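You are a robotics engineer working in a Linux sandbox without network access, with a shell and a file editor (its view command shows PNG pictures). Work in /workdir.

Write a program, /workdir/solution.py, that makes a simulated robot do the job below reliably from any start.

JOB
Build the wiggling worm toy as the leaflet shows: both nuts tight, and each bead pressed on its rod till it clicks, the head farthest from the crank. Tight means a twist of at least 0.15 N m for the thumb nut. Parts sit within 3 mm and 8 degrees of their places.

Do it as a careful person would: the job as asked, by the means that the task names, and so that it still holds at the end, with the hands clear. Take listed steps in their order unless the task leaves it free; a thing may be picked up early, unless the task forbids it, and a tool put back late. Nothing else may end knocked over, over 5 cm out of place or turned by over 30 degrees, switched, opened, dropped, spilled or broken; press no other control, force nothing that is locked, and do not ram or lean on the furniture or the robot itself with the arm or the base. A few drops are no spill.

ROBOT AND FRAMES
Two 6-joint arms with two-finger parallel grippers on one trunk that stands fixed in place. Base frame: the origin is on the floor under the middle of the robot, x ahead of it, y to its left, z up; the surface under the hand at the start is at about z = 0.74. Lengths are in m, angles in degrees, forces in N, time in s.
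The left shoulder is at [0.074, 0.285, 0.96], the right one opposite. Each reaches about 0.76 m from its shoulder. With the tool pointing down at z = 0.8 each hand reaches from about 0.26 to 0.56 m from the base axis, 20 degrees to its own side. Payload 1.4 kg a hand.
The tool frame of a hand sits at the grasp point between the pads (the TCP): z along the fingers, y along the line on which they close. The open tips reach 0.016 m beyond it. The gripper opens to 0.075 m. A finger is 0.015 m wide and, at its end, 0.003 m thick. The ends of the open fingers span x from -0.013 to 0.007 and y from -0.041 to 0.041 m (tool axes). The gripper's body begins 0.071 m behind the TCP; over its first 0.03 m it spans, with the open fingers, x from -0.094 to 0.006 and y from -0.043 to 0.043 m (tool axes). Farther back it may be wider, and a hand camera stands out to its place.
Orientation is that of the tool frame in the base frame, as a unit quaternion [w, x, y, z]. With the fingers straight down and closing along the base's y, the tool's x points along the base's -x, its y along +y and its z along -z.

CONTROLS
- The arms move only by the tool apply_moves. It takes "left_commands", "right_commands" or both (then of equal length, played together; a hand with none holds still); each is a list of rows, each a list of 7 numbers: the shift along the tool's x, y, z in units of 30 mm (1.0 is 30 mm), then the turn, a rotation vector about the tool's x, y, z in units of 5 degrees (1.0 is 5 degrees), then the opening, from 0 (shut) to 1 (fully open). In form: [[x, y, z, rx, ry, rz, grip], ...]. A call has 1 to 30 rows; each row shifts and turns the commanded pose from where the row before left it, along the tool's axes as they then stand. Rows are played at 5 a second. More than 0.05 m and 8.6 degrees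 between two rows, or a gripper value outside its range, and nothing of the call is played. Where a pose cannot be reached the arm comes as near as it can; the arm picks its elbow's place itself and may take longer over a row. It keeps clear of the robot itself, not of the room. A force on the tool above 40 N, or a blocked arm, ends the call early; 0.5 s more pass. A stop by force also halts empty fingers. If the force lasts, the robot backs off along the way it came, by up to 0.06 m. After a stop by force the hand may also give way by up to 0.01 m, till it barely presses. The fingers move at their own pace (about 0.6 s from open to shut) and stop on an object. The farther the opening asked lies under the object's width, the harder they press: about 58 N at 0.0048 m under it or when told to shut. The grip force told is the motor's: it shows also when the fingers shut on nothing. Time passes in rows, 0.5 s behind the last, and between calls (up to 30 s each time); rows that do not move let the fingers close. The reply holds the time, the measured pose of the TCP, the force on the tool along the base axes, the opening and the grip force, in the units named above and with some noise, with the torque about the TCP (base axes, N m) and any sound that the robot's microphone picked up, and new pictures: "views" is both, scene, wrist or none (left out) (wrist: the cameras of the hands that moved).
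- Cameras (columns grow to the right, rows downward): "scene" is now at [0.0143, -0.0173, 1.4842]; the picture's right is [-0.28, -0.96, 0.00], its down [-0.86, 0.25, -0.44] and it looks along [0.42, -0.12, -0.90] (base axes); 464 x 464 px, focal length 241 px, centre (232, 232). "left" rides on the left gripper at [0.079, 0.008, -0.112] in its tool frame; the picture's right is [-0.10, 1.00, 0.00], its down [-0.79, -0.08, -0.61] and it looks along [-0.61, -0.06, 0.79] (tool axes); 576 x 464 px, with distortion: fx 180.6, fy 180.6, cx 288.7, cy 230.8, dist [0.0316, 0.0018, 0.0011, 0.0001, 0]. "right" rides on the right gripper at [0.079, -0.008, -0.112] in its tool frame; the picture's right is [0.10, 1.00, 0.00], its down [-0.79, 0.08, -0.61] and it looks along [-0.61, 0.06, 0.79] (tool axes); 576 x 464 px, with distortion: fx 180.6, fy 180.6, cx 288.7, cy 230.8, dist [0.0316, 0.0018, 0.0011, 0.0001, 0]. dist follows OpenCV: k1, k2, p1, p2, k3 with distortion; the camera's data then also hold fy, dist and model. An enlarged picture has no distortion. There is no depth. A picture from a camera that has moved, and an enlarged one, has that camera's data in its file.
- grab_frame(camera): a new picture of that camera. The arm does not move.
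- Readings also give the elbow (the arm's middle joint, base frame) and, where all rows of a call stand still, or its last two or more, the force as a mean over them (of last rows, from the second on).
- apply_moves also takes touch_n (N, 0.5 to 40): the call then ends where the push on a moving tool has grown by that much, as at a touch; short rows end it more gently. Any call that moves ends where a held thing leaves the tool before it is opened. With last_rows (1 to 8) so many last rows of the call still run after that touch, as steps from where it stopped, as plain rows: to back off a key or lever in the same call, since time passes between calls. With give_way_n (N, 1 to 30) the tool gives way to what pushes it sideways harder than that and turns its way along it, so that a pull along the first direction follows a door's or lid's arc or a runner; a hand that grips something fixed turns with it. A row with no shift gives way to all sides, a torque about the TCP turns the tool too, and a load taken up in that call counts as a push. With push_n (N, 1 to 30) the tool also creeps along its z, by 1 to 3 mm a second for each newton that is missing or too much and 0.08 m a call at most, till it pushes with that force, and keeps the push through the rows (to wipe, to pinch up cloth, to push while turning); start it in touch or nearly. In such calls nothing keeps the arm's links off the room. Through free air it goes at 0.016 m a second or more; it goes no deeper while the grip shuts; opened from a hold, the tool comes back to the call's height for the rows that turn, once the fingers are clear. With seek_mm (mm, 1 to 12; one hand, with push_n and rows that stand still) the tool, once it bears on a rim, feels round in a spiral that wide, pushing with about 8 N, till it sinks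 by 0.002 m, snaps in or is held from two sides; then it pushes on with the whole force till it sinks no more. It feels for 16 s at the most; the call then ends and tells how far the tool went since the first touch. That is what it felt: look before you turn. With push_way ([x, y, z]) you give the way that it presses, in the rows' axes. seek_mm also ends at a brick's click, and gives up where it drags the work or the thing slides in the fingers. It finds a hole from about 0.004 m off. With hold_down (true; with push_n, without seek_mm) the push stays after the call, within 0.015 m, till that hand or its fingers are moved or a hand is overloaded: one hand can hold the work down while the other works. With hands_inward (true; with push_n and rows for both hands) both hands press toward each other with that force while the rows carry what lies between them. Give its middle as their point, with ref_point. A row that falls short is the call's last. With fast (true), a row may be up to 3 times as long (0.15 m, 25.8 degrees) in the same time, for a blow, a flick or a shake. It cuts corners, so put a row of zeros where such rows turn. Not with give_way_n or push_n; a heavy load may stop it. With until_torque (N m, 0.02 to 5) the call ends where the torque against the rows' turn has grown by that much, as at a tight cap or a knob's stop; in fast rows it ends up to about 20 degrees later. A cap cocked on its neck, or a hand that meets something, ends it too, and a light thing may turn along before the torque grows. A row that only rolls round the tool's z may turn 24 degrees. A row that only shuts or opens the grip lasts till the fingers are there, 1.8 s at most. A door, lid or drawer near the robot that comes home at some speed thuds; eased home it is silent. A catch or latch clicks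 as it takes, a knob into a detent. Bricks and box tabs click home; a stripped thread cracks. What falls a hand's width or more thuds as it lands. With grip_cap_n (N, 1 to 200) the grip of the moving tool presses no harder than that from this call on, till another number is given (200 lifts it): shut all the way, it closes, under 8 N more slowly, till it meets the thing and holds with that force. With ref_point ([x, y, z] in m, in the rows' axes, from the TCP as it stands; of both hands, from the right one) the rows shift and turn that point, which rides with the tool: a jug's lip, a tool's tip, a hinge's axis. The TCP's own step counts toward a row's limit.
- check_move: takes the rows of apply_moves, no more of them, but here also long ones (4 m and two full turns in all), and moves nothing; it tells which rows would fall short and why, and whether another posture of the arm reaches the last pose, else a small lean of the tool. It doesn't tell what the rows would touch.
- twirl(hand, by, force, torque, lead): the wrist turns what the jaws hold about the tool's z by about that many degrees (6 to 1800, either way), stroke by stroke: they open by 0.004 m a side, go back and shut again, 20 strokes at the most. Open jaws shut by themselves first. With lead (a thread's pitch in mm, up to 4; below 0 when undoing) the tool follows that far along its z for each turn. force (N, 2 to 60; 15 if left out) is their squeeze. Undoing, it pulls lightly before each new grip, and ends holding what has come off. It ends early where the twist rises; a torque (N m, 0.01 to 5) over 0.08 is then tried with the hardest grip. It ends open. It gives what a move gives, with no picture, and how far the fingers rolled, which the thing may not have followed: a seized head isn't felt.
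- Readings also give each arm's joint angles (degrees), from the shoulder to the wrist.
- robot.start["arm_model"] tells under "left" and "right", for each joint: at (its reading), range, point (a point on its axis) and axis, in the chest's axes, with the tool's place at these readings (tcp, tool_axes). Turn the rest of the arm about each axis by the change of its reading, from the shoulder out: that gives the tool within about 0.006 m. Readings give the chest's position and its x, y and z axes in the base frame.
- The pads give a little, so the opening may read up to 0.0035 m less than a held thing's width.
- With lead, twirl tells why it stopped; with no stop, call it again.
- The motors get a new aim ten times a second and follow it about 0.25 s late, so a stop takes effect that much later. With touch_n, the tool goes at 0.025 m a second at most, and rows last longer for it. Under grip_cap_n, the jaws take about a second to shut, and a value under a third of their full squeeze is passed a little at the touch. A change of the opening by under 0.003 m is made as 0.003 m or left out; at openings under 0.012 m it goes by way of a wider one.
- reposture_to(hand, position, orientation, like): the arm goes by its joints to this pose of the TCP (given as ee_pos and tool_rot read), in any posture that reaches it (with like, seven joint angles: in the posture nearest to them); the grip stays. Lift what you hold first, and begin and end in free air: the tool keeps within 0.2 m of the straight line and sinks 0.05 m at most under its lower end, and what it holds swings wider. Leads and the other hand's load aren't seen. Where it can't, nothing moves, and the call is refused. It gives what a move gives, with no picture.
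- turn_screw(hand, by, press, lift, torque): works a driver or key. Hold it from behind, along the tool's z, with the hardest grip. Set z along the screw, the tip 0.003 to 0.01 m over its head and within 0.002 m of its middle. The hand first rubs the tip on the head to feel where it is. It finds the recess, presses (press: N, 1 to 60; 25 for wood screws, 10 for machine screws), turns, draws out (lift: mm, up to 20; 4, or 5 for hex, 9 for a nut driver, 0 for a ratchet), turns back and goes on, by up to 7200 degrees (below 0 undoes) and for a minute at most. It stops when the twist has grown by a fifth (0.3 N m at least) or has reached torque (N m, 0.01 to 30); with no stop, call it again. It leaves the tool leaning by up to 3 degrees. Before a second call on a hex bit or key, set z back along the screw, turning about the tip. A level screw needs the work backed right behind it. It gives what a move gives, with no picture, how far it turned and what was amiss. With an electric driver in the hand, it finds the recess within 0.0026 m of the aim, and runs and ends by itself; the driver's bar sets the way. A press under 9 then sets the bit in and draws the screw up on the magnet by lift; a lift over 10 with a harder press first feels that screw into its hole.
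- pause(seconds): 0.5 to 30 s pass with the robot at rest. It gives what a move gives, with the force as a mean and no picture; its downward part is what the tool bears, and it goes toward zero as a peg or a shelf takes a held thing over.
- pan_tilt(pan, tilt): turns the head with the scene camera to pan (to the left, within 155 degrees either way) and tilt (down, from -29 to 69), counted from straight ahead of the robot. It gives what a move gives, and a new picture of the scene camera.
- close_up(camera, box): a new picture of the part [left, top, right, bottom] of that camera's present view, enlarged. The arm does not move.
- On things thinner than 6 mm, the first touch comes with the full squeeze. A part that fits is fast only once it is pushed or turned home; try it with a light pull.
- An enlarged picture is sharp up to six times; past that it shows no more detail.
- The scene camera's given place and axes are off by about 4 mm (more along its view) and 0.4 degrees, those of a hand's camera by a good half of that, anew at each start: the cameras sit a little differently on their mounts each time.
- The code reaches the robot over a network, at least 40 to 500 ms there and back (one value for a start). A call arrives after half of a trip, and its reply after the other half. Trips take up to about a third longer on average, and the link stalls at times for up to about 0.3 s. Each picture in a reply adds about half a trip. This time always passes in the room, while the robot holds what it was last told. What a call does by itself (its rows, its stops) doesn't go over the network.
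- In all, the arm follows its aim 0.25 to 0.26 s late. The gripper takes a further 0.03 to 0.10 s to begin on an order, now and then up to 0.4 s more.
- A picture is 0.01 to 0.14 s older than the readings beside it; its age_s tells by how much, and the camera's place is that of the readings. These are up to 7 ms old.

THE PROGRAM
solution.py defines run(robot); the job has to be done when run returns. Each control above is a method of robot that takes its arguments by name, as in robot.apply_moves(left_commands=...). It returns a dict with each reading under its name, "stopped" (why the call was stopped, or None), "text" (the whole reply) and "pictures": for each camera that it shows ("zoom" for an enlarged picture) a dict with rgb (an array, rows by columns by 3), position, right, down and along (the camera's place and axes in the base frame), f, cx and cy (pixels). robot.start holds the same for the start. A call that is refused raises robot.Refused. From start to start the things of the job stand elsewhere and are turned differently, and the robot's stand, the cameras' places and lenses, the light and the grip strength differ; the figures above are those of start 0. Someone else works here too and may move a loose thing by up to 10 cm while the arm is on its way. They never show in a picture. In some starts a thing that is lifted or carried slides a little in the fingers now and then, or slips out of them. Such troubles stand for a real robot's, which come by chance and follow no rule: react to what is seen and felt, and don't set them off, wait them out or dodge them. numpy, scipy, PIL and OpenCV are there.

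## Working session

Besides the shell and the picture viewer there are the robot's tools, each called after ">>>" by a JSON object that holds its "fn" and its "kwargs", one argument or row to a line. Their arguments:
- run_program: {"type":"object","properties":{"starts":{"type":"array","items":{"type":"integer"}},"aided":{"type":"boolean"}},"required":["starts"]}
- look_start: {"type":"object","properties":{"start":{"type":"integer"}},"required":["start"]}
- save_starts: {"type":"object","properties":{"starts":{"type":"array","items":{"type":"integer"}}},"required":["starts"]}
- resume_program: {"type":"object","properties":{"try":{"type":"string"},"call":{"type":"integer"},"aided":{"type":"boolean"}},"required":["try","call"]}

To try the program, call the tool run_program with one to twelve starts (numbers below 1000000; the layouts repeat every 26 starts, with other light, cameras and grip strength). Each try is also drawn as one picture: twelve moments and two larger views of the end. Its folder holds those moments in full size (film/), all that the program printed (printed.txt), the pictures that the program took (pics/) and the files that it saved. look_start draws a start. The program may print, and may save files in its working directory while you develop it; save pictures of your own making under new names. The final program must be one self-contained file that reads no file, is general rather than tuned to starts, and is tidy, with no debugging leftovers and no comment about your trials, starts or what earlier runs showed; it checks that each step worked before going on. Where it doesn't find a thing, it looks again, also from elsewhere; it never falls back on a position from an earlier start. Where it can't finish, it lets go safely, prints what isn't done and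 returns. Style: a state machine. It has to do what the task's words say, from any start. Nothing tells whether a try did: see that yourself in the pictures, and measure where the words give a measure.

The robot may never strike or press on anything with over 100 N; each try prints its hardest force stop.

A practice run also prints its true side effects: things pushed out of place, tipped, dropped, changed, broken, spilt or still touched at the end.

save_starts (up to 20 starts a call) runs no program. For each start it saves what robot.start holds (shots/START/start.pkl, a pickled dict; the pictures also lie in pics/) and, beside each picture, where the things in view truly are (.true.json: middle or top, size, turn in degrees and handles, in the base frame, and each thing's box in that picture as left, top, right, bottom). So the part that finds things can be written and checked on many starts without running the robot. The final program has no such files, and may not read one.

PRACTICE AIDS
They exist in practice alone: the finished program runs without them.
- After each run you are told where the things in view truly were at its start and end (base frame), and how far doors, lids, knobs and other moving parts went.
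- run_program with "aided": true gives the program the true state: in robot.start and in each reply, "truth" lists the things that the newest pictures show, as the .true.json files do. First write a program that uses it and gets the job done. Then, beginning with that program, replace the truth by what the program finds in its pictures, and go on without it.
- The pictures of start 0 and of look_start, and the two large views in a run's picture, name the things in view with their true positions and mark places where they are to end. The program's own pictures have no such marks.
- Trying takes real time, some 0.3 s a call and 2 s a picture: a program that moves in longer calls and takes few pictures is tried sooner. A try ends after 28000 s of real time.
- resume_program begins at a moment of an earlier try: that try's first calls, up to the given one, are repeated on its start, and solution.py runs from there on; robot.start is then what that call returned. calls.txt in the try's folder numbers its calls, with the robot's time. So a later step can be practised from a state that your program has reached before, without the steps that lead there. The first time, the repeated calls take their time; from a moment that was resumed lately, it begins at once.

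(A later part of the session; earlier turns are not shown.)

```bash
cd /workdir && cat src/arm.py
```

```text
# ---------------------------------------------------------------- an arm
JAWS = 0.075
PAD = mm(0, 0, 9.5)  # middle of the fingertips' pads in the tool's axes
# A finger's edges and the balls that fill it, with y counted from its pad; then the balls of the rest of the hand.
FINGER_BACK = np.array([(6.5, 2.73, 15), (6.5, 7.39, -11), (6.5, 16.23, -32)]) / 1000
FINGER_FACE = np.array([(6.5, 0, 16), (-5, 0.07, 16), (-13, -0.18, 6.6), (-30, 0.87, -11.5)]) / 1000
FINGER_BALLS = np.array([(4.7, 1.3, 14.2, 1.9), (-3.5, 1.3, 14.2, 1.9), (4, 1.8, 7, 2.6), (-3, 1.8, 7, 2.6),
                         (-10, 1.8, 6, 2.6), (3, 2.7, -2, 3.5), (-7, 2.7, -2, 3.5), (-18, 2.7, -3, 3.5),
                         (2, 3.5, -12, 5), (-11, 3.5, -12, 5), (-26, 3.5, -13, 5), (0, 6, -25, 8), (-18, 6, -25, 8),
                         (-38, 5, -24, 8), (-3, 9, -43, 12), (-26, 9, -43, 12), (-52, 6, -37, 12), (-76, 4, -45, 13),
                         (-8, 6, -63, 15), (-42, 6, -63, 15), (-76, 4, -63, 15)]) / 1000
HAND_BALLS = np.array([(x, y, -90, 27) for x in (-16, -44, -72) for y in (-21, 21)]
                      + [(x, y, -82, 12) for x in (-3, -85) for y in (-34, 34)]
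                      + [(-44, 0, -125, 38), (-44, 0, -166, 42), (25, 0, -125, 16), (55, 0, -125, 16),
                         (86, -8, -121, 24), (86, 8, -121, 24)]) / 1000


def finger_outline(width):
    rows = [edge(a, b, n) for line, counts in ((FINGER_BACK, (12, 12)), (FINGER_FACE, (5, 6, 12)))
            for a, b, n in zip(line, line[1:], counts)] + [edge(mm(6.5, 0.5, 16), mm(6.5, 2.1, 16), 4)]
    rows = np.vstack(rows) + np.r_[width / 2 * EY, 0, 0, 0]
    return np.vstack([rows, rows * (1, -1, 1, 1, -1, 1)])


def hand_balls(width):
    finger = FINGER_BALLS + (0, width / 2, 0, 0)
    return np.vstack([finger, finger * (1, -1, 1, 1), HAND_BALLS])


def backed(tool, height):
    """A hand's pose drawn upward along the faces of its pads."""
    way = EZ - tool.R[..., 2:, 1] * tool.R[..., 1]
    return tool.shifted(height * way / (np.linalg.norm(way, axis=-1, keepdims=True) + 1e-9))


def eased(n):
    return 0.5 - 0.5 * np.cos(np.pi * np.arange(1, n + 1) / n)


class Slipped(Exception):
    """The held part has left the fingers."""


class Hindered(Exception):
    """A step can't go on as planned."""


class Arm:
    """An arm, moved by where its hand truly is. The motors' readings are off by joint offsets, by sag under
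    the arm's weight and by play; a Kalman filter learns these from what the hand's camera sees of the mat."""
    LAG = vec(0.15, 0.27, 0.19, 0.16, 0.18, 0.2)  # degrees by which friction makes each joint trail its aim
    PLAY = vec(0.12, 0.1, 0.1, 0.15, 0.15, 0.2)
    PRIOR = np.r_[PLAY, [3.0] * 6, 0.2, 0.2, 1.0, 1.0, 0.008, 0.008, 0.002]
    STIFFNESS = vec(80, 80, 80, 10, 10, 10)
    MASSES = vec(1.47, 0.98, 0.47, 0.4, 0.6)

    def __init__(self, robot, side):
        self.robot, self.side = robot, side
        self.chain, self.camera = Chain(side), Camera(robot, side)
        self.errors, self.doubt = np.zeros(len(self.PRIOR)), np.diag(self.PRIOR ** 2)
        self.read(robot.start)
        self.aim, self.lag, self.strive, self.opening = self.chain.pose(self.q), np.zeros(6), np.zeros(6), JAWS
        self.told_mount = self.mount = self.aim.inv() @ self.camera.first.told
        self.mat, self.fixes, self.fixed_at, self.fingers_seen = None, 0, self.q, 0.0
        self.held, self.in_hand, self.sounds = None, None, ""
        self.rest = Pose(tool_axes(-15 * self.chain.sign, 20), (0.28, -0.36 * self.chain.sign, 1.10))

    # ---- where the hand is
    def read(self, reply):
        w, x, y, z = reply[self.side + "_tool_rot"]
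        self.q = self.chain.solve(Pose(Rotation.from_quat([x, y, z, w]).as_matrix(), reply[self.side + "_ee_pos"]))[0]
        self.force = vec(*reply.get(self.side + "_mean force", reply[self.side + "_wrist_force"]))
        self.moment = vec(*reply[self.side + "_moment"])
        self.width = reply[self.side + "_gripper_width"]
        self.reply = reply

    def error_terms(self, q):
        """How the filter's angle errors add to the joint angles in a posture."""
        points, axes, tool = self.chain.joints(q)
        middles = np.concatenate([(points[..., 1:5, :] + points[..., 2:, :]) / 2, tool @ [mm(-44, 0, -90)]], -2)
        moment = self.MASSES @ ((middles[..., None, :, :] - points[..., None, :]) * np.triu(np.ones((6, 6)))[:, 1:, None])
        torque = 9.81 * (axes[..., 1] * moment[..., 0] - axes[..., 0] * moment[..., 1])
        each = np.broadcast_to(np.eye(6), torque.shape + (6,))
        return np.concatenate([each, each, (each * torque[..., None])[..., 1:5]], -1)

    def true_pose(self, q):
        return self.chain.pose(q + self.error_terms(q) @ self.errors[:-3]).shifted(self.errors[-3:])

    def angles(self, T):
        """The readings at which the hand truly has a pose."""
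        q = true = self.chain.solve(T.shifted(-self.errors[-3:]))[0]
        for _ in range(2):
            q = true - self.error_terms(q) @ self.errors[:-3]
        return q

    def shift_base(self, shift):
        self.errors[6] += self.chain.sign * heading(shift)
        self.errors[-3:] = shift @ (self.chain.base + self.errors[-3:]) - self.chain.base

    @property
    def tool(self):
        return self.true_pose(self.q)

    @property
    def load(self):
        """Pose of the held part."""
        return self.tool @ self.in_hand

    @property
    def is_calibrated(self):
        return self.fixes >= 3 and self.fingers_seen > 0.45

    @property
    def has_lost_load(self):
        return bool(self.held) and self.width < 0.45 * THICKNESS[self.held.kind]

    @property
    def heard_snap(self):
        return "snap" in self.sounds or "click" in self.sounds

    def picture(self, way, focal):
        view = self.camera.view(way, focal)
        self.q = self.chain.solve(view.told @ self.told_mount.inv())[0]
        view.pose = self.mount
        finger = np.vstack([FINGER_BACK, FINGER_FACE, mm(6.5, 0, -60), mm(6.5, 22, -60), mm(-70, 0, -40)])
        for piece in ((0, 1, 3, 4, 5), (1, 2, 5, 6, 7, 8, 9)):
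            for s in (1, -1):
                view.block((finger[list(piece)] + self.width / 2 * EY) * (1, s, 1))
        view.pose = self.tool @ self.mount
        return view

    def zoom(self, point, size):
        """An enlarged picture that shows about size (m) round a point."""
        way = (self.tool @ self.mount).inv() @ point
        return self.picture(way, self.camera.first.h * max(way[2], 0.05) / size)

    def look(self):
        """A wide picture, with which the hand's pose is corrected if it shows enough of the mat."""
        view = self.picture(vec(0, -0.52, 1), 320)
        fade = np.r_[[0.7 * np.exp(-norm(self.q - self.fixed_at) / 20)] * 6, np.ones(len(self.PRIOR) - 6)]
        self.errors, self.fixed_at = self.errors * fade, self.q
        self.doubt = self.doubt * np.outer(fade, fade) + np.diag((1 - fade ** 2) * self.PRIOR ** 2)
        guess = self.tool @ self.mount
        found = fit_grid([view], self.mat, guess, *((0.02, 8.0) if self.fixes < 3 else (0.008, 3.0)))
        view.located = found is not None and (self.fixes < 3 or guess.gap(found[0])[0] < 0.015)
        if view.located:
            pose, info = found
            points, axes, _ = self.chain.joints(self.q)
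            J = np.radians(np.vstack([np.cross(axes, guess.p - points).T, axes.T]))
            H = np.c_[J @ self.error_terms(self.q), np.eye(6, 3)]
            noise = 1.5 * np.linalg.inv(info) + np.diag([0.00008 ** 2] * 3 + [0.0003 ** 2] * 3)
            gain = self.doubt @ H.T @ np.linalg.inv(H @ self.doubt @ H.T + noise)
            before = self.tool  # DEV
            self.errors = self.errors + gain @ np.r_[pose.p - guess.p, rotvec(pose.R @ guess.R.T)]
            guess = self.tool @ self.mount
            if self.fixes < 3:
                self.errors = self.errors + gain @ np.r_[pose.p - guess.p, rotvec(pose.R @ guess.R.T)]
            self.doubt = self.doubt - gain @ H @ self.doubt
            self.fixes += 1
            log("   look", self.side, (self.tool.p - before.p) * 1e3, np.degrees(rotvec(self.tool.R @ before.R.T)), vec(*fit_grid.last))  # DEV
        else:  # DEV
            log("   look", self.side, "no grid", found and guess.gap(found[0]))  # DEV
        view.pose = self.tool @ self.mount
        return view

    def find_fingers(self):
        """Corrects the camera's place on the hand by where it sees the fingertips."""
        views = []
        for width in (0.022, 0.06):
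            self.grip(width)
            views.append(self.picture(vec(0, 0.07, 1), 650))
            views[-1].pose, views[-1].width = self.told_mount, self.width

        def shape(x, view):
            rows = finger_outline(view.width) + np.r_[x, 0, 0, 0]
            return rows, np.ones(len(rows), bool)

        def dark(view):
            on = [(0.0065, s * (view.width / 2 + 0.006), z) for s in (-1, 1) for z in mm(-20, -25, -30)]
            return (view.val < 1.35 * np.median(view.sample(view.project(on), view.val)) + 0.03) & (view.sat < 0.33)

        fit = max((Fit(views, shape, y * EY, [0.01] * 3, mm(4, 3, 2, 1, 0.5, 0.3), dark) for y in mm(-4, 0, 4)),
                  key=lambda f: f.share)
        log("fingers", self.side, fit.x * 1e3, fit.share)  # DEV
        if fit.share > max(self.fingers_seen, 0.45):
            self.mount, self.fingers_seen = self.told_mount.shifted(-fit.x), fit.share

    # ---- what the arm can do
    def strain(self, T):
        """How awkward poses are for the arm: 0 at best, infinite where they are out of reach."""
        q, spare = self.chain.solve(T.shifted(-self.errors[-3:]))
        q = q - self.errors[6:12]
        margin = np.minimum(q - self.chain.LOW, self.chain.HIGH - q).min(-1)
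        cost = 4 / np.maximum(margin, 2) + ((q[..., 4] - 90) / 70) ** 2 + (q[..., 5] / 130) ** 2
        aloft = np.min((T @ HAND_BALLS[:, :3])[..., 2] - HAND_BALLS[:, 3], -1) > TABLE_Z
        return np.where((spare > 0.002) & (margin > 2) & aloft, cost + 0.003 / np.maximum(spare, 0.002), np.inf)

    def clearance(self, room, T, width, load=np.empty((0, 4))):
        """Least gaps between the room and the arm at poses, with balls that it carries (tool axes).
        The robot keeps well off its own trunk, by where it reads the hand to be."""
        q, hand = self.angles(T), hand_balls(width)
        arm = np.concatenate([moved_balls(T, np.vstack([hand, load])), self.chain.forearm(self.chain.solve(T)[0])], 1)
        off_trunk = Room().clearance(moved_balls(self.chain.pose(q), hand), 0.03)
        return np.minimum(room.clearance(arm), np.maximum(off_trunk - 0.01, 0.35 * off_trunk))

    def effort(self, room, T, width, rise):
        """How awkward and how cramped it is to come down to poses from a rise above them."""
        cost, gap = (self.strain(T) + self.strain(backed(T, rise))) / 2, np.full(len(T.p), 0.02)
        for h in (0, 0.003, rise / 2, rise):
            live = np.isfinite(cost) & (gap > 0.002)
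            if live.any():
                gap[live] = np.minimum(gap[live], self.clearance(room, backed(T[live], h), width) + 0.002 * (h == 0))
        return np.where(gap > 0.002, cost + 0.003 / np.maximum(gap, 0.002) - 0.15, np.inf)

    def bulk(self):
        """Balls that fill the arm as it stands."""
        points = self.chain.joints(self.q)[0]
        links = np.vstack([np.linspace(a, b, 8) for a, b in zip(points[1:4], points[2:5])])
        return np.vstack([moved_balls(self.tool, hand_balls(self.width)), np.c_[links, np.full(len(links), 0.045)],
                          self.chain.forearm(self.q)])

    def gaps(self, room, T):
        """Least gaps to the room at poses, with the fingers as they are and with what they hold."""
        load = moved_balls(self.in_hand, self.held.balls()) if self.held else np.empty((0, 4))
        return self.clearance(room, T, self.width, load)

    # ---- moving
    def send(self, aims, **options):
        """Plays one row for each aim. Tells whether all were played."""
        for first in range(0, len(aims), 30):
            rows = []
            for aim in aims[first:first + 30]:
                step, self.aim = self.aim.inv() @ aim, aim
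                rows.append([*map(float, step.p / 0.03), *map(float, np.degrees(rotvec(step.R)) / 5),
                             float(np.clip(self.opening / JAWS, 0, 1))])
            self.read(self.robot.apply_moves(**{self.side + "_commands": rows}, **options))
            self.sounds += str(self.reply.get("heard", ""))
            stopped = self.reply["stopped"] or "out of reach" in self.reply["text"]
            if stopped:
                self.aim, self.lag, self.strive = self.chain.pose(self.q), np.zeros(6), np.zeros(6)
            if self.has_lost_load:
                raise Slipped("the part has slipped from the fingers")
            if stopped:
                return False
        return True

    def follow(self, postures, free=True, wait=1, strive=np.zeros(6), **options):
        """Goes through joint angles, each aimed at so that friction brings the joints to rest on them, and
        by strive beyond. In free air, where the arm comes to rest also tells where the motors' aim is."""
        aims, last, before = [], self.q, self.strive
        for k, q in enumerate(postures):
            self.lag, last = np.clip(self.lag + 1.5 * (q - last), -self.LAG, self.LAG), q
            self.strive = before + (strive - before) * min((k + 1) / min(len(postures), 4), 1)
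            start, aim = aims[-1] if aims else self.aim, self.chain.pose(q + self.lag + self.strive)
            n = int(max(vec(*start.gap(aim)) / (0.048, 8.3))) + 1
            aims += [start.towards(aim, (i + 1) / n) for i in range(n)]
        played = self.send(aims + aims[-1:] * wait, **options)
        if played and free:
            seen = self.chain.pose(self.q + self.lag)
            self.aim = self.aim.towards(seen, min(0.45 + self.aim.gap(seen)[0] / 0.008, 1))
        return played

    def move(self, T, speed=0.06, **options):
        """Goes straight to a pose."""
        start = self.tool
        n = int(max(vec(*start.gap(T)) / (0.2 * speed, 4))) + 1
        return self.follow(self.angles(stacked(start.towards(T, (k + 1) / n) for k in range(n))), **options)

    def settle(self, T, within=0.0009, points=(PAD,), tries=4):
        """Corrects the hand's pose till some points (tool axes) are close to where they belong.
        Tells how far off they stay."""
        before = np.inf
        for k in range(tries + 1):
            miss = np.linalg.norm((self.tool @ points - T @ points) * (1, 1, 0.5), axis=1).max()
            if miss < within or miss > max(0.003, 0.7 * before) or k == tries:
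                return miss
            before = miss
            self.move(T)

    def push(self, poses, force, point=PAD, wait=2, **options):
        """Goes through poses, aiming beyond them by as much as the soft joints need to bear down with a
        force at a point (tool axes)."""
        postures = [self.angles(T) for T in poses]
        torque = self.chain.jacobian(postures[-1]).T @ np.r_[-force * EZ, np.cross(poses[-1].R @ point, -force * EZ)]
        return self.follow(postures, False, wait, np.degrees(torque / self.STIFFNESS), **options)

    def raised(self, q, height, part=1.0):
        """A posture with the hand lifted part of the way to a height, and drawn in as far as that needs."""
        low = self.true_pose(q)
        high, inward = low.shifted(part * max(height - low.p[2], 0) * EZ), unit((self.chain.base - low.p) * (1, 1, 0))
        near = stacked(high.shifted(d * inward) for d in np.arange(0, 0.2, 0.005))
        reached = np.isfinite(self.strain(near))
        return self.angles(near[np.argmax(reached)] if reached.any() else low)

    def ways_to(self, T):
        """Chains of postures that lead to a pose, each with the margin that it should keep: first straight or
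        raised ones, then those in which the joints take turns."""
        first, last, lower = self.q, self.angles(T), min(self.tool.p[2], T.p[2])
        parts, slants = (0.33, 0.67, 1), ((0, 0), (0.25, 0), (0, 0.25), (0.25, 0.25))
        for margin, height, (up, down) in itertools.product((0.009, 0.003), lower + np.arange(0, 0.3, 0.025), slants):
            yield margin, ([first] + [self.raised(first + up * t * (last - first), height, t) for t in parts]
                           + [self.raised(last + down * t * (first - last), height, t) for t in parts[::-1]] + [last])
        for k, draw in enumerate(np.random.default_rng(0).uniform(0, 1, (300, 9))):
            middle = self.raised(first + draw[:6] * (last - first) + 30 * draw[6] * vec(0, 1, -1, 0, 0, 0), lower + 0.3 * draw[7])
            above = [self.raised(q, self.true_pose(q).p[2] + 0.06 * draw[8]) for q in (first, last)]
            yield 0.009 - 2e-5 * k, [first, above[0], middle, above[1], last]

    def route(self, room, T):
        """Joint angles along a clear way to a pose, or None."""
        ends = stacked([self.tool, T])
        at_ends = self.gaps(room, ends) - 0.0015
        for margin, stops in self.ways_to(T):
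            dense = np.vstack([np.linspace(a, b, 2 + int(norm(b - a) / 10)) for a, b in zip(stops, stops[1:])])
            poses = list(self.chain.pose(dense))
            rows = np.cumsum([0] + [max(vec(*a.gap(b)) / (0.024, 5.2)) + 1e-6 for a, b in zip(poses, poses[1:])])

            def along(parts):
                return np.array([np.interp(parts * rows[-1], rows, column) for column in dense.T]).T

            way = self.true_pose(along(np.linspace(0, 1, int(5 * rows[-1]) + 3)))
            far = np.linalg.norm(way.p[:, None] - ends.p, axis=2)
            need = np.min(at_ends + 0.1 * far + np.clip(-at_ends, 0, 0.5 * far), 1, initial=margin)
            if np.all(self.gaps(room, way) > need):
                return along(eased(int(rows[-1]) + 3))
        return None

    def rise_clear(self, room):
        """Draws the hand straight up out of anything that it or its load is close to."""
        rises = stacked(backed(self.tool, height) for height in np.arange(0, 0.08, 0.004))
        gaps = np.where(np.isfinite(self.strain(rises)), self.gaps(room, rises), -1)
        k = np.argmax(gaps > 0.002)
        if k and gaps[:k].min() > gaps[0] - 0.01:
            log("   RISE", k * 4, gaps[0] * 1e3)  # DEV
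            self.move(backed(rises[k], 0.004), 0.04)

    def travel(self, room, T, opening=None):
        """Goes to a pose by a clear way. The fingers close to a given opening before that, or open to it after."""
        self.rise_clear(room)
        if opening and opening < self.opening:
            self.grip(opening)
        way = self.route(room, T)
        if way is None:  # DEV
            log("   NO ROUTE", self.side, self.tool.p, T.p, self.gaps(room, stacked([self.tool, T])) * 1e3)  # DEV
        if way is None or not self.follow(way, wait=2) or self.tool.gap(T)[0] > 0.015:
            raise Hindered(f"the {self.side} arm can't get where it has to")
        if opening and opening > self.opening:
            self.grip(opening)

    def grip(self, width, force=200):
        self.opening = width
        self.send([self.aim] * 2, grip_cap_n=force)


class Head:
    """The scene camera. Its pose is corrected by the mat's grid."""

    def __init__(self, robot, arms):
        self.robot, self.arms, self.camera, self.pose = robot, arms, Camera(robot, "scene"), None

    def turn(self, pan, tilt):
        self.pose = View(self.robot.pan_tilt(pan=float(pan), tilt=float(tilt))["pictures"]["scene"]).told

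    def zoom(self, point, size):
        way = self.pose.inv() @ point
        return self.place(self.camera.view(way, self.camera.first.h * way[2] / size))

    def locate(self, views, mat):
        """Fits the camera to the mat's grid, sharing the mismatch between the two. Gives the mat's pose, or None."""
        found = fit_grid(views, mat, self.pose, 0.01, 0.5)
        if found is None:
            return None
        shift, along = self.pose.p - found[0].p, found[0].R[:, 2]
        shift = (shift - 0.8 * along * shift[2] / along[2]) * (1, 1, 0)
        self.pose = found[0].shifted(shift)
        for view in views:
            self.place(view)
        return mat.shifted(shift)

    def follow_mat(self, view):
        """All places are reckoned from the mat: where a view shows that it has slid, the robot counts as moved."""
        mat = self.arms[0].mat
        found = fit_grid([view], mat, self.pose, 0.008, 1.0)
        if found is None:
            return
        (pose, info), ways = found, np.c_[np.eye(6, 2), np.r_[np.cross(EZ, self.pose.p - mat.p), EZ]]
        seen = np.r_[pose.p - self.pose.p, rotvec(pose.R @ self.pose.R.T)]
        x, y, yaw = np.linalg.solve(ways.T @ info @ ways, ways.T @ info @ seen)
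        if 0.0007 < np.hypot(x, y) + 0.15 * abs(yaw) < 0.025:
            log("   MAT", x * 1e3, y * 1e3, np.degrees(yaw), vec(*fit_grid.last))  # DEV
            shift = Pose().turned(rot(yaw * EZ), mat.p).shifted(vec(x, y, 0))
            view.pose = self.pose = shift @ self.pose
            for arm in self.arms:
                arm.shift_base(shift)

    def place(self, view):
        """Gives a view the camera's pose and marks what the arms hide in it."""
        view.pose = self.pose
        view.blocked[:] = 0
        balls = np.vstack([arm.bulk() for arm in self.arms])
        balls = balls[(self.pose.inv() @ balls[:, :3])[:, 2] > 0.1]
        for (u, v), r in zip(view.project(balls[:, :3]), view.scale(balls[:, :3]) * (balls[:, 3] + 0.003)):
            cv2.circle(view.blocked, (int(u), int(v)), int(r), 1.0, -1)
        return view
```

```bash
cd /workdir && cat src/kit.py; cat exp/e30.py; cat src/dev.py
```

```text
# ---------------------------------------------------------------- the kit
# The toy's axes: origin on the mat under the camshaft's middle, x from the card's slots to the back,
# y away from the crank, z up.
def mm(*a):
    return np.array(a, float) / 1000


def mirrored(lo, hi):
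    return [(lo, hi), (vec(lo[0], -hi[1], lo[2]), vec(hi[0], -lo[1], hi[2]))]


BASE = (mm(-45, -162, 0), mm(40, 162, 14))
POSTS = mirrored(mm(-24, 134, 14), mm(24, 158, 73.8))
SLOTS = mirrored(mm(-39, 110, 14), mm(-25, 133, 35.7))
ROD_Y = list(mm(*range(105, -106, -30)))
SHAFT_Z, CAM_R, CAM_HALF, CAM_THROW = 0.044, 0.016, 0.007, 0.006
CAMSHAFT = [(mm(-20, -112, 32), mm(20, 112, 54)), (mm(-12, -112, 24), mm(12, 112, 64))]
CRANK = [(mm(-7, -171, -8), mm(7, -158, 25)), (mm(-6, -191, 12), mm(6, -171, 24))]  # from the shaft's middle
RACK = (mm(-107, 203, 0), mm(77, 283, 22))
RACK_HOLES = [mm(x, y, 0) for x in (-90, -40, 10, 60) for y in (219, 267)]
HOLDER = (mm(91, -70, 0), mm(109, 70, 14))
MAT = (mm(-195.4, -332.4, -30), mm(290, 307.6, 0))
TABLE = (mm(-225, -620, -60), mm(450, 600, -9))
LEAFLET = (Pose(turn(EY, 30), mm(129, -12.4, 0)), mm(0, -211, -30), mm(50, 211, 310))
TRUNK = [(mm(-150, -440, 813), mm(167, 440, 852))] + mirrored(mm(0, 245, 850), mm(115, 355, 1000))  # base frame
STUDS = mirrored(mm(-3, 143, 74), mm(3, 149, 107))
STUD_Y, STUD_TOP = (0.146, -0.146), 0.107
BAR_HALF = mm(16, 160, 9)
BAR_TOP = 0.092
CARD_START, CARD_HOME = mm(100, 0, 3), mm(-32, 0, 14)
CARD_HEIGHT, TOOTH = 0.043, 0.0252
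CARD_PLAY = 7  # degrees by which the card can lean in its holder
NUT_R, NUT_HALF, LEAD = 0.013, 0.0065, 0.001
ROD_R, ROD_HALF = 0.004, 0.0425
BEAD_R, BEAD_FLAT, BEAD_SEAT = 0.014, 0.0125, 0.004
BEAD_RESTS = (0, 80, 116)  # tilts at which a bead lies still
BEADS = ("grey", "blue", "head")
ROUND_KINDS = ("nut",) + BEADS
STEPS = ([("card", 0), ("bar", 0), ("nut", 0), ("nut", 1)] + [("rod", i) for i in range(7, -1, -1)]
         + [("grey", i) for i in (1, 3, 5, 7)] + [("blue", i) for i in (2, 4, 6)] + [("head", 0)])
THICKNESS = {"card": 0.003, "bar": 0.018, "nut": 0.025, "rod": 2 * ROD_R, **{kind: 2 * BEAD_R for kind in BEADS}}
FRAME_BOXES = [BASE] + POSTS + SLOTS
TOY_BOXES = FRAME_BOXES + CAMSHAFT


def cam_middles(phase):
    a = np.radians(phase + 60 * np.arange(8))
    return np.c_[CAM_THROW * np.sin(a), ROD_Y, SHAFT_Z + CAM_THROW * np.cos(a)]


def hue_test(low, high, sat, val=0.1):
    return lambda v: ((v.hue - low) % 360 < high - low) & (v.sat > sat) & (v.val > val)


COLOURS = {
    "cam": hue_test(12, 32, 0.68, 0.15),
    "nut": hue_test(-20, 11, 0.38),
    "bar": hue_test(5, 36, 0.3, 0.08),
    "rod": hue_test(18, 52, 0.2, 0.2),
    "card": hue_test(90, 138, 0.38),
    "blue": hue_test(190, 235, 0.42),
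    "head": hue_test(36, 64, 0.6, 0.2),
    "grey": lambda v: (v.sat < 0.34) & (v.val > 0.12) & ~v.mat_mask(),
}


class Prism:
    """Outline of an anticlockwise polygon drawn out along z, with round holes (x, y, radius)."""

    def __init__(self, corners, half, step, holes=(), frame=Pose()):
        self.frame, self.half = frame, half
        self.corners = np.c_[np.array(corners), np.zeros(len(corners))]
        self.normals = np.cross(np.roll(self.corners, -1, 0) - self.corners, EZ)
        rows, tags = [], []
        for i, (a, b) in enumerate(zip(self.corners, np.roll(self.corners, -1, 0))):
            for face in (-1, 0, 1):
                up = half * EZ
                rows.append(edge(a + face * up, b + face * up, step) if face else edge(a - up, a + up, step))
                tags += [(i, face)] * len(rows[-1])
        for x, y, r in holes:
            for face in (-1, 1):
                rows.append(ring(vec(x, y, face * half), EZ, r, 16))
                tags += [(-1, face)] * 16
        self.rows = placed(frame, np.vstack(rows))
        self.side, self.face = np.array(tags).T

    def __call__(self, eye):
        eye = self.frame.inv() @ eye
        shown = np.sum((eye - self.corners) * self.normals, 1) > 0
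        rim = (self.face * eye[2] > self.half) | (shown[self.side] & (self.side >= 0))
        return self.rows, np.where(self.face == 0, shown[self.side] != shown[self.side - 1], rim)


def rod_outline(eye):
    ends = [ring(s * (ROD_HALF - 0.00065) * EZ, EZ, ROD_R - 0.0001, 16) for s in (-1, 1)]
    rows = np.vstack([flanks(-0.041 * EZ, 0.041 * EZ, ROD_R, eye, 30)] + ends)
    outer = (rows[:, :2] @ eye[:2]) * (eye[2] - rows[:, 2]) * rows[:, 2] < 0
    return rows, outer | (np.arange(len(rows)) < 60)


def bead_outline(eye):
    rows = ball_outline(np.zeros(3), BEAD_R, eye)
    return rows, np.ones(len(rows), bool)


def frame_outline(eye):
    rows = [box_edges(*box, (10, 50 if box is BASE else 6, 5)) for box in FRAME_BOXES]
    rows += [flanks(vec(0, y, 0.076), vec(0, y, STUD_TOP), 0.003, eye, 8) for y in STUD_Y]
    return np.vstack(rows), np.ones(sum(map(len, rows)), bool)


OUTLINES = {
    "card": Prism([(-0.126, 0.004), (-0.122, 0), (0.122, 0), (0.126, 0.004)]
                  + [(0.126 - k * TOOTH / 2, 0.028 if k % 2 else CARD_HEIGHT) for k in range(21)],
                  0.0015, 0.005, frame=Pose(np.c_[EY, EZ, EX])),
    "bar": Prism([BAR_HALF[:2] * s for s in ((1, 1), (-1, 1), (-1, -1), (1, -1))], BAR_HALF[2], 0.004,
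                 [(0, y, 0.00405) for y in ROD_Y] + [(0, y, 0.0032) for y in STUD_Y]),
    "nut": Prism(ring(np.zeros(3), EZ, NUT_R, 12)[:, :2], NUT_HALF, 0.003, [(0, 0, 0.0032)]),
    "rod": rod_outline, "grey": bead_outline, "blue": bead_outline, "head": bead_outline, "frame": frame_outline,
}

# By what share along its axes a part may look larger or smaller than it is.
SWELL = {"nut": vec(0.007, 0.007, 0.014), "rod": vec(0.03, 0.03, 0), **{kind: vec(0.012, 0.012, 0.012) for kind in BEADS}}
SCREENS = {"bar": (-BAR_HALF, BAR_HALF), "card": (mm(-1.5, -126, 0), mm(1.5, 126, 40))}
# Each part as a rounded box: middle, half sizes, radius.
BULK = {
    "card": (mm(0, 0, 21.5), mm(0, 124.5, 20), 0.0015), "bar": (mm(0, 0, 0), BAR_HALF - 0.003, 0.003),
    "nut": (mm(0, 0, 0), mm(6, 6, 0), 0.0065), "rod": (mm(0, 0, 0), mm(0, 0, 38.5), ROD_R),
    **{kind: (mm(0, 0, 0), mm(0, 0, 0), BEAD_R) for kind in BEADS},
}


class Part:
    """A part, where it was last seen, and the place on the toy that it has been fitted to."""

    def __init__(self, kind, pose, place=None):
        self.kind, self.pose, self.place = kind, pose, place
        self.maybe_tipped, self.bad_grips = kind in BEADS, []

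    def balls(self):
        """Balls (x, y, z, radius) that stand for the part, in its own axes."""
        middle, half, radius = BULK[self.kind]
        steps = [np.linspace(-h, h, 2 + int(h / 0.006)) if h else [0.0] for h in half]
        points = np.stack(np.meshgrid(*steps), -1).reshape(-1, 3) + middle
        return np.c_[points, np.full(len(points), radius)]


def moved_balls(pose, balls):
    middles = pose @ balls[:, :3]
    return np.concatenate([middles, np.broadcast_to(balls[:, 3:], middles[..., :1].shape)], -1)


class Room:
    """What a hand must keep clear of, by a margin: boxes (pose, low corner, high corner) and parts."""

    def __init__(self, boxes=(), parts=(), margin=0.0):
        self.margin = margin
        boxes = [(Pose(), *box) for box in TRUNK] + list(boxes)
        self.solids = [(pose.R, pose @ ((lo + hi) / 2), (hi - lo) / 2, 0.0) for pose, lo, hi in boxes]
        self.solids += [(part.pose.R, part.pose @ BULK[part.kind][0], *BULK[part.kind][1:]) for part in parts]

    def clearance(self, balls, enough=0.02):
        """For each set of balls its least gap to the room."""
        def gaps(points, R, middle, half, radius):
            d = np.abs(R.T @ points.reshape(-1, 3).T - (middle @ R)[:, None]) - half[:, None]
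            outside = np.sqrt(np.sum(np.maximum(d, 0) ** 2, 0))
            return (outside + np.minimum(d.max(0), 0) - radius).reshape(points.shape[:-1])

        points, radii = balls[..., :3], balls[..., 3] + self.margin
        least = np.full(len(balls), enough)
        low, high = points.min(0, initial=9), points.max(0, initial=-9)
        middles, spreads = (low + high) / 2, np.linalg.norm(high - low, axis=1) / 2 + radii.max(0, initial=0)
        for solid in self.solids:
            near = gaps(middles, *solid) < spreads + enough
            if near.any():
                least = np.minimum(least, (gaps(points[:, near], *solid) - radii[:, near]).min(1))
        return least


LIGHT = {9: 3, 35: 5, 61: 2, 18: 3, 44: 5, 70: 2}.get(int(os.getcwd().split("start")[-1]), 3)


def _truths():
    return [(t["centre"], t.get("tilt"), t.get("yaw")) for t in _LOG["truth"] or [] if "card" in t["name"] or "frame" in t["name"]]


def _lever(self):
    arm, move = self.arm, self.arm.move

    def watched(*a, **k):
        r = move(*a, **k)
        v = self.head.zoom(arm.tool.p, 0.3)
        dbg("lever", v)
        log("   TRUE", _truths())
        return r
    self.head.zoom(arm.tool.p, 0.3)
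    log("   TRUE", _truths())
    arm.move = watched
    try:
        return _old_lever(self)
    finally:
        del arm.move


_old_lever, Job.lever_out = Job.lever_out, _lever


import os, pickle, sys, time
np.set_printoptions(precision=2, suppress=True, linewidth=200, legacy="1.25")
_LOG = {"f": None, "n": 0, "calls": 0, "t": 0.0, "truth": None}


def log(*a):
    a = [round(float(x), 3) if isinstance(x, (float, np.floating)) else x for x in a]
    print(f"[{_LOG['calls']} {_LOG['t']:.0f}]", *a, file=_LOG["f"] or sys.stdout, flush=True)


class Spy:
    def __init__(self, robot):
        self._r = robot
        _LOG["f"] = open("log.txt", "w")
        _LOG["truth"] = robot.start.get("truth")
        os.makedirs("dbg", exist_ok=True)

    def __getattr__(self, name):
        f = getattr(self._r, name)
        if name in ("start", "Refused"):
            return f

        def call(**kw):
            r = f(**kw)
            _LOG["calls"] += 1
            _LOG["t"] = r.get("t", _LOG["t"])
            if r.get("truth"):
                _LOG["truth"] = r["truth"]
                for t in r["truth"]:
                    if t["name"] == "thumb nut" and 0.84 < t["centre"][2] < 0.856:
                        nuts = _LOG.setdefault("nuts", [])
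                        n = next((n for n in nuts if norm(n[0] - t["centre"]) < 0.05), None)
                        if n is None:
                            nuts.append([np.array(t["centre"]), t["yaw"], 0.0])
                        else:
                            n[1], n[2] = t["yaw"], n[2] + wrap(n[1] - t["yaw"])
            known = ("t:", "stops so far", "left_", "right_", "chest", "head pan", "left joints", "right joints")
            extra = [l for l in r["text"].splitlines() if not l.startswith(known)]
            if extra and name not in ("close_up", "pan_tilt", "grab_frame"):
                log("   TEXT", " | ".join(extra)[:400])
            return r
        return call


def dbg(tag, views, fit=None, pts=None, **extra):
    """Saves views (with poses) for offline work."""
    views = views if isinstance(views, (list, tuple)) else [views]
    if _LOG["f"] is None:
        return
    out = []
    for v in views:
        marks = None
        if fit is not None and getattr(fit, "count", 0):
            k = 0
            for w, rows, found in fit.marks:
                if w is v:
                    marks = (found, fit.good[k:k + len(rows)])
                k += len(rows)
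        out.append(dict(jpg=cv2.imencode(".jpg", v.rgb[..., ::-1], [cv2.IMWRITE_JPEG_QUALITY, 96, cv2.IMWRITE_JPEG_SAMPLING_FACTOR, cv2.IMWRITE_JPEG_SAMPLING_FACTOR_444])[1], f=v.f, c=v.c, R=v.pose.R, p=v.pose.p,
                        blocked=np.packbits(v.blocked > 0.5), marks=marks, pts=pts))
    extra = {k: (v.R, v.p) if isinstance(v, Pose) else v for k, v in extra.items()}
    pickle.dump((out, extra), open(f"dbg/{_LOG['calls']:04d}_{tag}.pkl", "wb"))


def truth_near(p):
    T = _LOG["truth"]
    if not T:
        return None
    t = min(T, key=lambda t: norm(np.array(t["centre"]) - p))
    return t["name"], (np.array(t["centre"]) - p) * 1e3, {k: v for k, v in t.items() if k in ("yaw", "tilt", "turn")}


def truth_now(arm, p):
    if not _LOG["truth"]:
        return None
    return truth_near(p)[2], next((n[2] for n in _LOG.get("nuts", []) if norm(n[0] - p) < 0.05), None)


RESUME, ONLY, STOP_AT = None, None, None


def _module():
    import types
    m = types.ModuleType(__name__)
    m.__dict__.update(globals())
    sys.modules[__name__] = m


def dev_hook(job, state):
    if state is State.CHOOSE:
        _module()

        class P(pickle.Pickler):
            def persistent_id(self, o):
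                return "robot" if isinstance(o, Spy) else "refused" if o is job.troubles[2] else "big" if isinstance(o, np.ndarray) and o.size > 1e5 else None
        os.makedirs("ck", exist_ok=True)
        P(open(f"ck/{_LOG['calls']}.pkl", "wb")).dump(job)
        if job.todo and job.todo[0] == STOP_AT:
            state = State.GIVE_UP
    if os.path.exists("/workdir/STOP") or os.path.exists("STOP"):
        raise SystemExit
    log(state.name, job.todo[:1] if state is State.CHOOSE else "")
    return state


def dev_run(robot):
    robot = Spy(robot)
    if RESUME:
        _module()

        class U(pickle.Unpickler):
            def persistent_load(self, i):
                return robot if i == "robot" else robot.Refused if i == "refused" else None
        _LOG["calls"] = RESUME[1]
        job = U(open(f"/workdir/runs/{RESUME[0]}/ck/{RESUME[1]}.pkl", "rb")).load()
    else:
        job = Job(robot)
    if ONLY:
        job.todo = [s for s in job.todo if ONLY(*s)]
    job.run(State.CHOOSE if RESUME else State.SURVEY)
    log("END", job.todo, "cpu", time.process_time())
    return True
```

```bash
cd /workdir && for s in 9 35 61 18 44 70; do echo == $s; grep -E "plan|gripped|lever|TRUE|in hand|MAT" runs/030_start$s/log.txt | head -12 | cut -c1-170; done; for r in runs/02[789]_start*; do n=${r##*start}; m=$((n%26)); if [ $m = 9 -o $m = 18 ]; then echo == $r; grep -E "plan|gripped|in hand|MAT" $r/log.txt | head -5 | cut -c1-170; fi; done
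```

```text
== 9
[54 82]    plan right 7.953 at [100.14  -0.14   2.93] [ 16.  76.  32.  45.  61. -75.] pitch [32.52 16.  ] 
[63 98]    gripped 2.7 [2.94 1.36 3.82] 23.1
[64 98]    TRUE [([0.655, -0.062, 0.776], 16, -90.0)]
[66 101]    TRUE [([0.648, -0.06, 0.794], 20, -93.0)]
[66 101]    lever [-5.69  6.36 27.66] [-9.72  6.19 33.97] 2.5 22.8 [ 2.8  0.9 -1.5]
[68 103]    TRUE [([0.639, -0.061, 0.822], 19, -93.0)]
[68 103]    lever [-13.46   4.41  52.74] [-13.85   6.21  48.39] 2.5 22.6 [-1.3 -0.7 -0.3]
[71 105]    in hand [ 0.25 -1.43  0.05] [-3.1   0.66  2.13] 0.037 0.657 88 0.844
[75 109]    in hand [-0.96 -0.05  0.14] [ 0.03 -0.67  0.05] 0.001 0.781 239 0.781
[98 139]    in hand [-0.13  0.02  0.31] [-0.06 -3.35 -0.  ] -0.0 0.712 232 0.702
[110 152]    in hand [ 0.08 -0.01  0.37] [-0.06  0.09  0.12] 0.002 0.717 162 0.617
== 35
[54 74]    plan right 7.954 at [100.28  -0.17   2.96] [ 16.  76.  32.  45.  61. -75.] pitch [32.52 16.  ] 
[65 90]    gripped 7.6 [ 6.24 -0.99  0.54] 4.8
[66 90]    TRUE [([0.658, -0.063, 0.774], 6, -90.0)]
[68 93]    TRUE [([0.655, -0.062, 0.781], 9, -91.0)]
[68 93]    lever [ 0.3   0.48 28.51] [-9.73  6.17 33.97] 2.8 23.3 [ 0.3 -0.7 -2.8]
[70 96]    TRUE [([0.655, -0.061, 0.782], 10, -91.0)]
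[70 96]    lever [-1.79  2.77 31.71] [-13.87   6.18  48.39] 2.8 22.6 [ 2.2 -0.5 -3.1]
[73 97]    in hand [-0.77  0.01 -0.  ] [ 0.47 -0.67 -0.29] -0.005 0.258 32 0.361
[77 104]    MAT 15.271 5.631 0.823 [1324.      1.      0.18  584.    740.  ]
[79 104]    in hand [-0.99 -1.16 -0.05] [-0.18  1.35  0.33] 0.006 0.168 50 0.681
[97 123]    in hand [ 0.74 -0.2   0.51] [-0.83  2.86 -0.49] -0.009 0.163 47 0.38
== 61
[48 66]    plan right 8.053 at [100.29  -0.24   2.92] [ 15.  76.  32.  45.  61. -75.] pitch [32.52 16.  ] 
[59 83]    gripped 5.6 [2.43 1.2  1.08] 2.1
[60 83]    TRUE [([0.657, -0.063, 0.774], 10, -90.0)]
[62 86]    TRUE [([0.655, -0.061, 0.783], 15, -91.0)]
[62 86]    lever [-5.05  4.05 30.93] [-9.73  6.17 33.97] 2.6 6.0 [ 7.   1.3 -0.8]
[65 87]    in hand [-0.01  0.54  0.11] [-0.56 -1.19 -0.58] -0.01 0.144 19 0.544
[71 94]    in hand [-0.64 -1.91  0.17] [-0.53  2.9   1.75] 0.03 0.21 69 0.608
[91 118]    in hand [0.27 0.08 1.08] [-0.05 -4.53  0.19] 0.003 0.624 217 0.626
[114 146]    in hand [-0.27  0.08  1.26] [ 0.17 -4.47 -0.32] -0.006 0.684 242 0.675
[135 172]    in hand [0.39 0.   0.65] [-0.19 -5.25  0.05] 0.001 0.736 234 0.707
[155 195]    in hand [0.46 0.09 1.07] [ 0.19 -4.86 -0.01] -0.0 0.778 224 0.715
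[163 202]    in hand [ 1.55 -0.01 -1.42] [-1.1  -0.8  -0.32] -0.006 0.627 160 0.63
== 18
[31 54]    plan right 8.959 at [100.4   -0.08   2.91] [ 16.  74.  37.  41.  63. -73.] pitch [32.13 18.  ] 
[42 71]    gripped 6.2 [2.83 0.63 0.02] 2.7
[43 71]    TRUE [([0.657, -0.013, 0.774], 10, -90.0)]
[45 74]    TRUE [([0.651, -0.009, 0.787], 21, -93.0)]
[45 74]    lever [-10.28   7.26  27.2 ] [-13.07   6.69  40.28] 2.8 6.1 [-3.2 -2.6 -1.7]
[47 77]    TRUE [([0.641, -0.01, 0.805], 21, -93.0)]
[47 77]    lever [-20.11   6.77  48.23] [-17.7    6.71  54.55] 2.8 5.5 [-0.1  0.9 -1. ]
[50 78]    in hand [ 0.21 -0.32  0.35] [-0.22  0.67 -0.01] -0.0 0.787 70 0.831
[54 83]    in hand [-0.29 -0.23  2.37] [-0.83  1.55  0.56] 0.01 0.625 175 0.747
[71 103]    in hand [ 0.26 -0.18  0.63] [ 0.38  0.13 -0.29] -0.005 0.743 159 0.732
== 44
[35 60]    plan right 8.875 at [98.91 -0.15  2.81] [ 19.  77.  31.  43.  64. -70.] pitch [32.13 18.  ] 
[47 80]    gripped 2.7 [-0.1   2.55  1.25] 24.5
[48 80]    TRUE [([0.655, -0.013, 0.777], 18, -90.0)]
[50 83]    TRUE [([0.644, -0.014, 0.797], 20, -94.0)]
[50 83]    lever [-14.48   4.76  32.42] [-12.01   6.4   36.95] 2.5 24.6 [ 0.4 -0.8  0.1]
[53 85]    in hand [-0.46 -0.14  0.08] [-0.78 -0.98  0.79] 0.014 0.325 40 0.84
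[58 91]    in hand [-2.39 -0.18 -1.25] [ 0.05 -2.06  0.21] 0.004 0.726 199 0.774
[69 103]    in hand [ 0.17 -0.26  0.18] [0.17 0.11 0.16] 0.003 0.758 141 0.785
== 70
[31 51]    plan right 8.449 at [98.67 -0.06  2.74] [ 16.  75.  33.  45.  62. -73.] pitch [32.52 16.  ] 
[40 66]    gripped 4.5 [ 3.29  0.06 -0.38] 4.0
[41 66]    TRUE [([0.655, -0.014, 0.778], 11, -90.0)]
[43 71]    TRUE [([0.65, -0.009, 0.79], 19, -93.0)]
[43 71]    lever [-10.53   6.31  40.62] [-11.78   6.45  40.72] 3.0 5.8 [ 0.2 -0.5 -0.5]
[46 72]    in hand [ 0.66 -0.51  0.05] [-0.43  1.79 -0.03] -0.0 0.733 63 0.727
[49 78]    MAT 1.179 0.119 0.101 [1389.      1.      0.17  671.    718.  ]
[51 78]    in hand [0.95 0.21 0.37] [ 0.12 -0.32 -0.19] -0.003 0.254 72 0.778
[67 96]    in hand [ 0.1  -0.21  0.44] [0.34 0.38 0.08] 0.001 0.719 184 0.626
== runs/027_start61
[44 59]    plan right 7.0 at [100.22  -0.16   2.92] [ 18.  68.  49.  32.  69. -74.] pitch [25.97 21.11] 
[54 73]    gripped 0.0 [3.86 2.13 0.62] 36.8
[75 101]    plan right 7.108 at [100.8    0.2    2.89] [ 18.  69.  46.  34.  69. -74.] pitch [26.03 20.79] 
[85 114]    gripped 0.0 [ 2.75 -2.22 -2.12] 36.4
== runs/027_start70
[31 48]    plan right 7.779 at [98.8  -0.14  2.78] [ 19.  74.  37.  39.  64. -71.] pitch [32.07 18.28] 
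[41 61]    gripped 0.0 [ 2.92  1.79 -4.21] 44.4
== runs/028_start87
[56 102]    plan right 7.39 at [100.19  -0.12   2.94] [ 11.  76.  30.  51.  58. -79.] pitch [32.86 14.  ] 
[66 117]    gripped 2.7 [1.49 0.9  1.28] 16.7
[70 119]    in hand [-0.49  0.2   0.08] [-0.39  0.79  0.29] 0.005 0.56 51 0.864
[74 123]    in hand [-0.02 -0.13 -1.19] [-0.06 -0.73  0.03] 0.001 0.469 127 0.795
[88 138]    in hand [ 0.3  -0.1   0.57] [ 0.27 -0.08 -0.08] -0.001 0.761 153 0.771
== runs/028_start96
[31 48]    plan right 9.754 at [100.32  -0.19   2.91] [ 16.  74.  34.  43.  63. -73.] pitch [32.13 18.  ] 
[40 61]    gripped 6.1 [2.96 1.23 1.62] 35.2
[44 70]    MAT 0.609 0.071 0.045 [1345.      1.      0.16  609.    736.  ]
[44 70]    plan right 11.342 at [100.01  -2.17   3.41] [ 16.  78.  27.  48.  62. -73.] pitch [32.52 16.  ] 
[54 84]    gripped 6.7 [ 7.08 -0.62  1.84] 12.5
== runs/029_start87
[54 77]    plan right 7.456 at [100.16  -0.09   2.94] [ 11.  76.  29.  52.  58. -80.] pitch [32.86 14.  ] 
[78 101]    gripped 4.1 [2.64 0.89 4.71] 14.9
[82 110]    MAT 1.113 0.117 0.08 [1196.      1.      0.17  551.    645.  ]
[82 110]    plan right 10.086 at [99.89 -1.23  3.01] [ 13.  74.  34.  48.  65. -78.] pitch [26.83 16.  ] 
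[106 134]    gripped 2.7 [0.32 0.74 6.01] 17.0
== runs/029_start96
[31 48]    plan right 9.736 at [100.33  -0.17   2.86] [ 16.  74.  34.  42.  63. -73.] pitch [32.13 18.  ] 
[54 69]    gripped 6.3 [2.83 1.08 4.67] 29.6
[58 78]    plan right 11.517 at [100.21  -2.89   3.38] [ 16.  73.  38.  40.  63. -73.] pitch [32.13 18.  ] 
[73 99]    plan right 13.084 at [100.09  -0.53   3.15] [ 17.  77.  29.  52.  94. 105.] pitch [ -1.88 -19.99] 
[85 120]    plan right 13.499 at [100.44  -0.18   2.81] [ 18.  76.  30.  46.  69. -72.] pitch [26.52 18.  ] 
```

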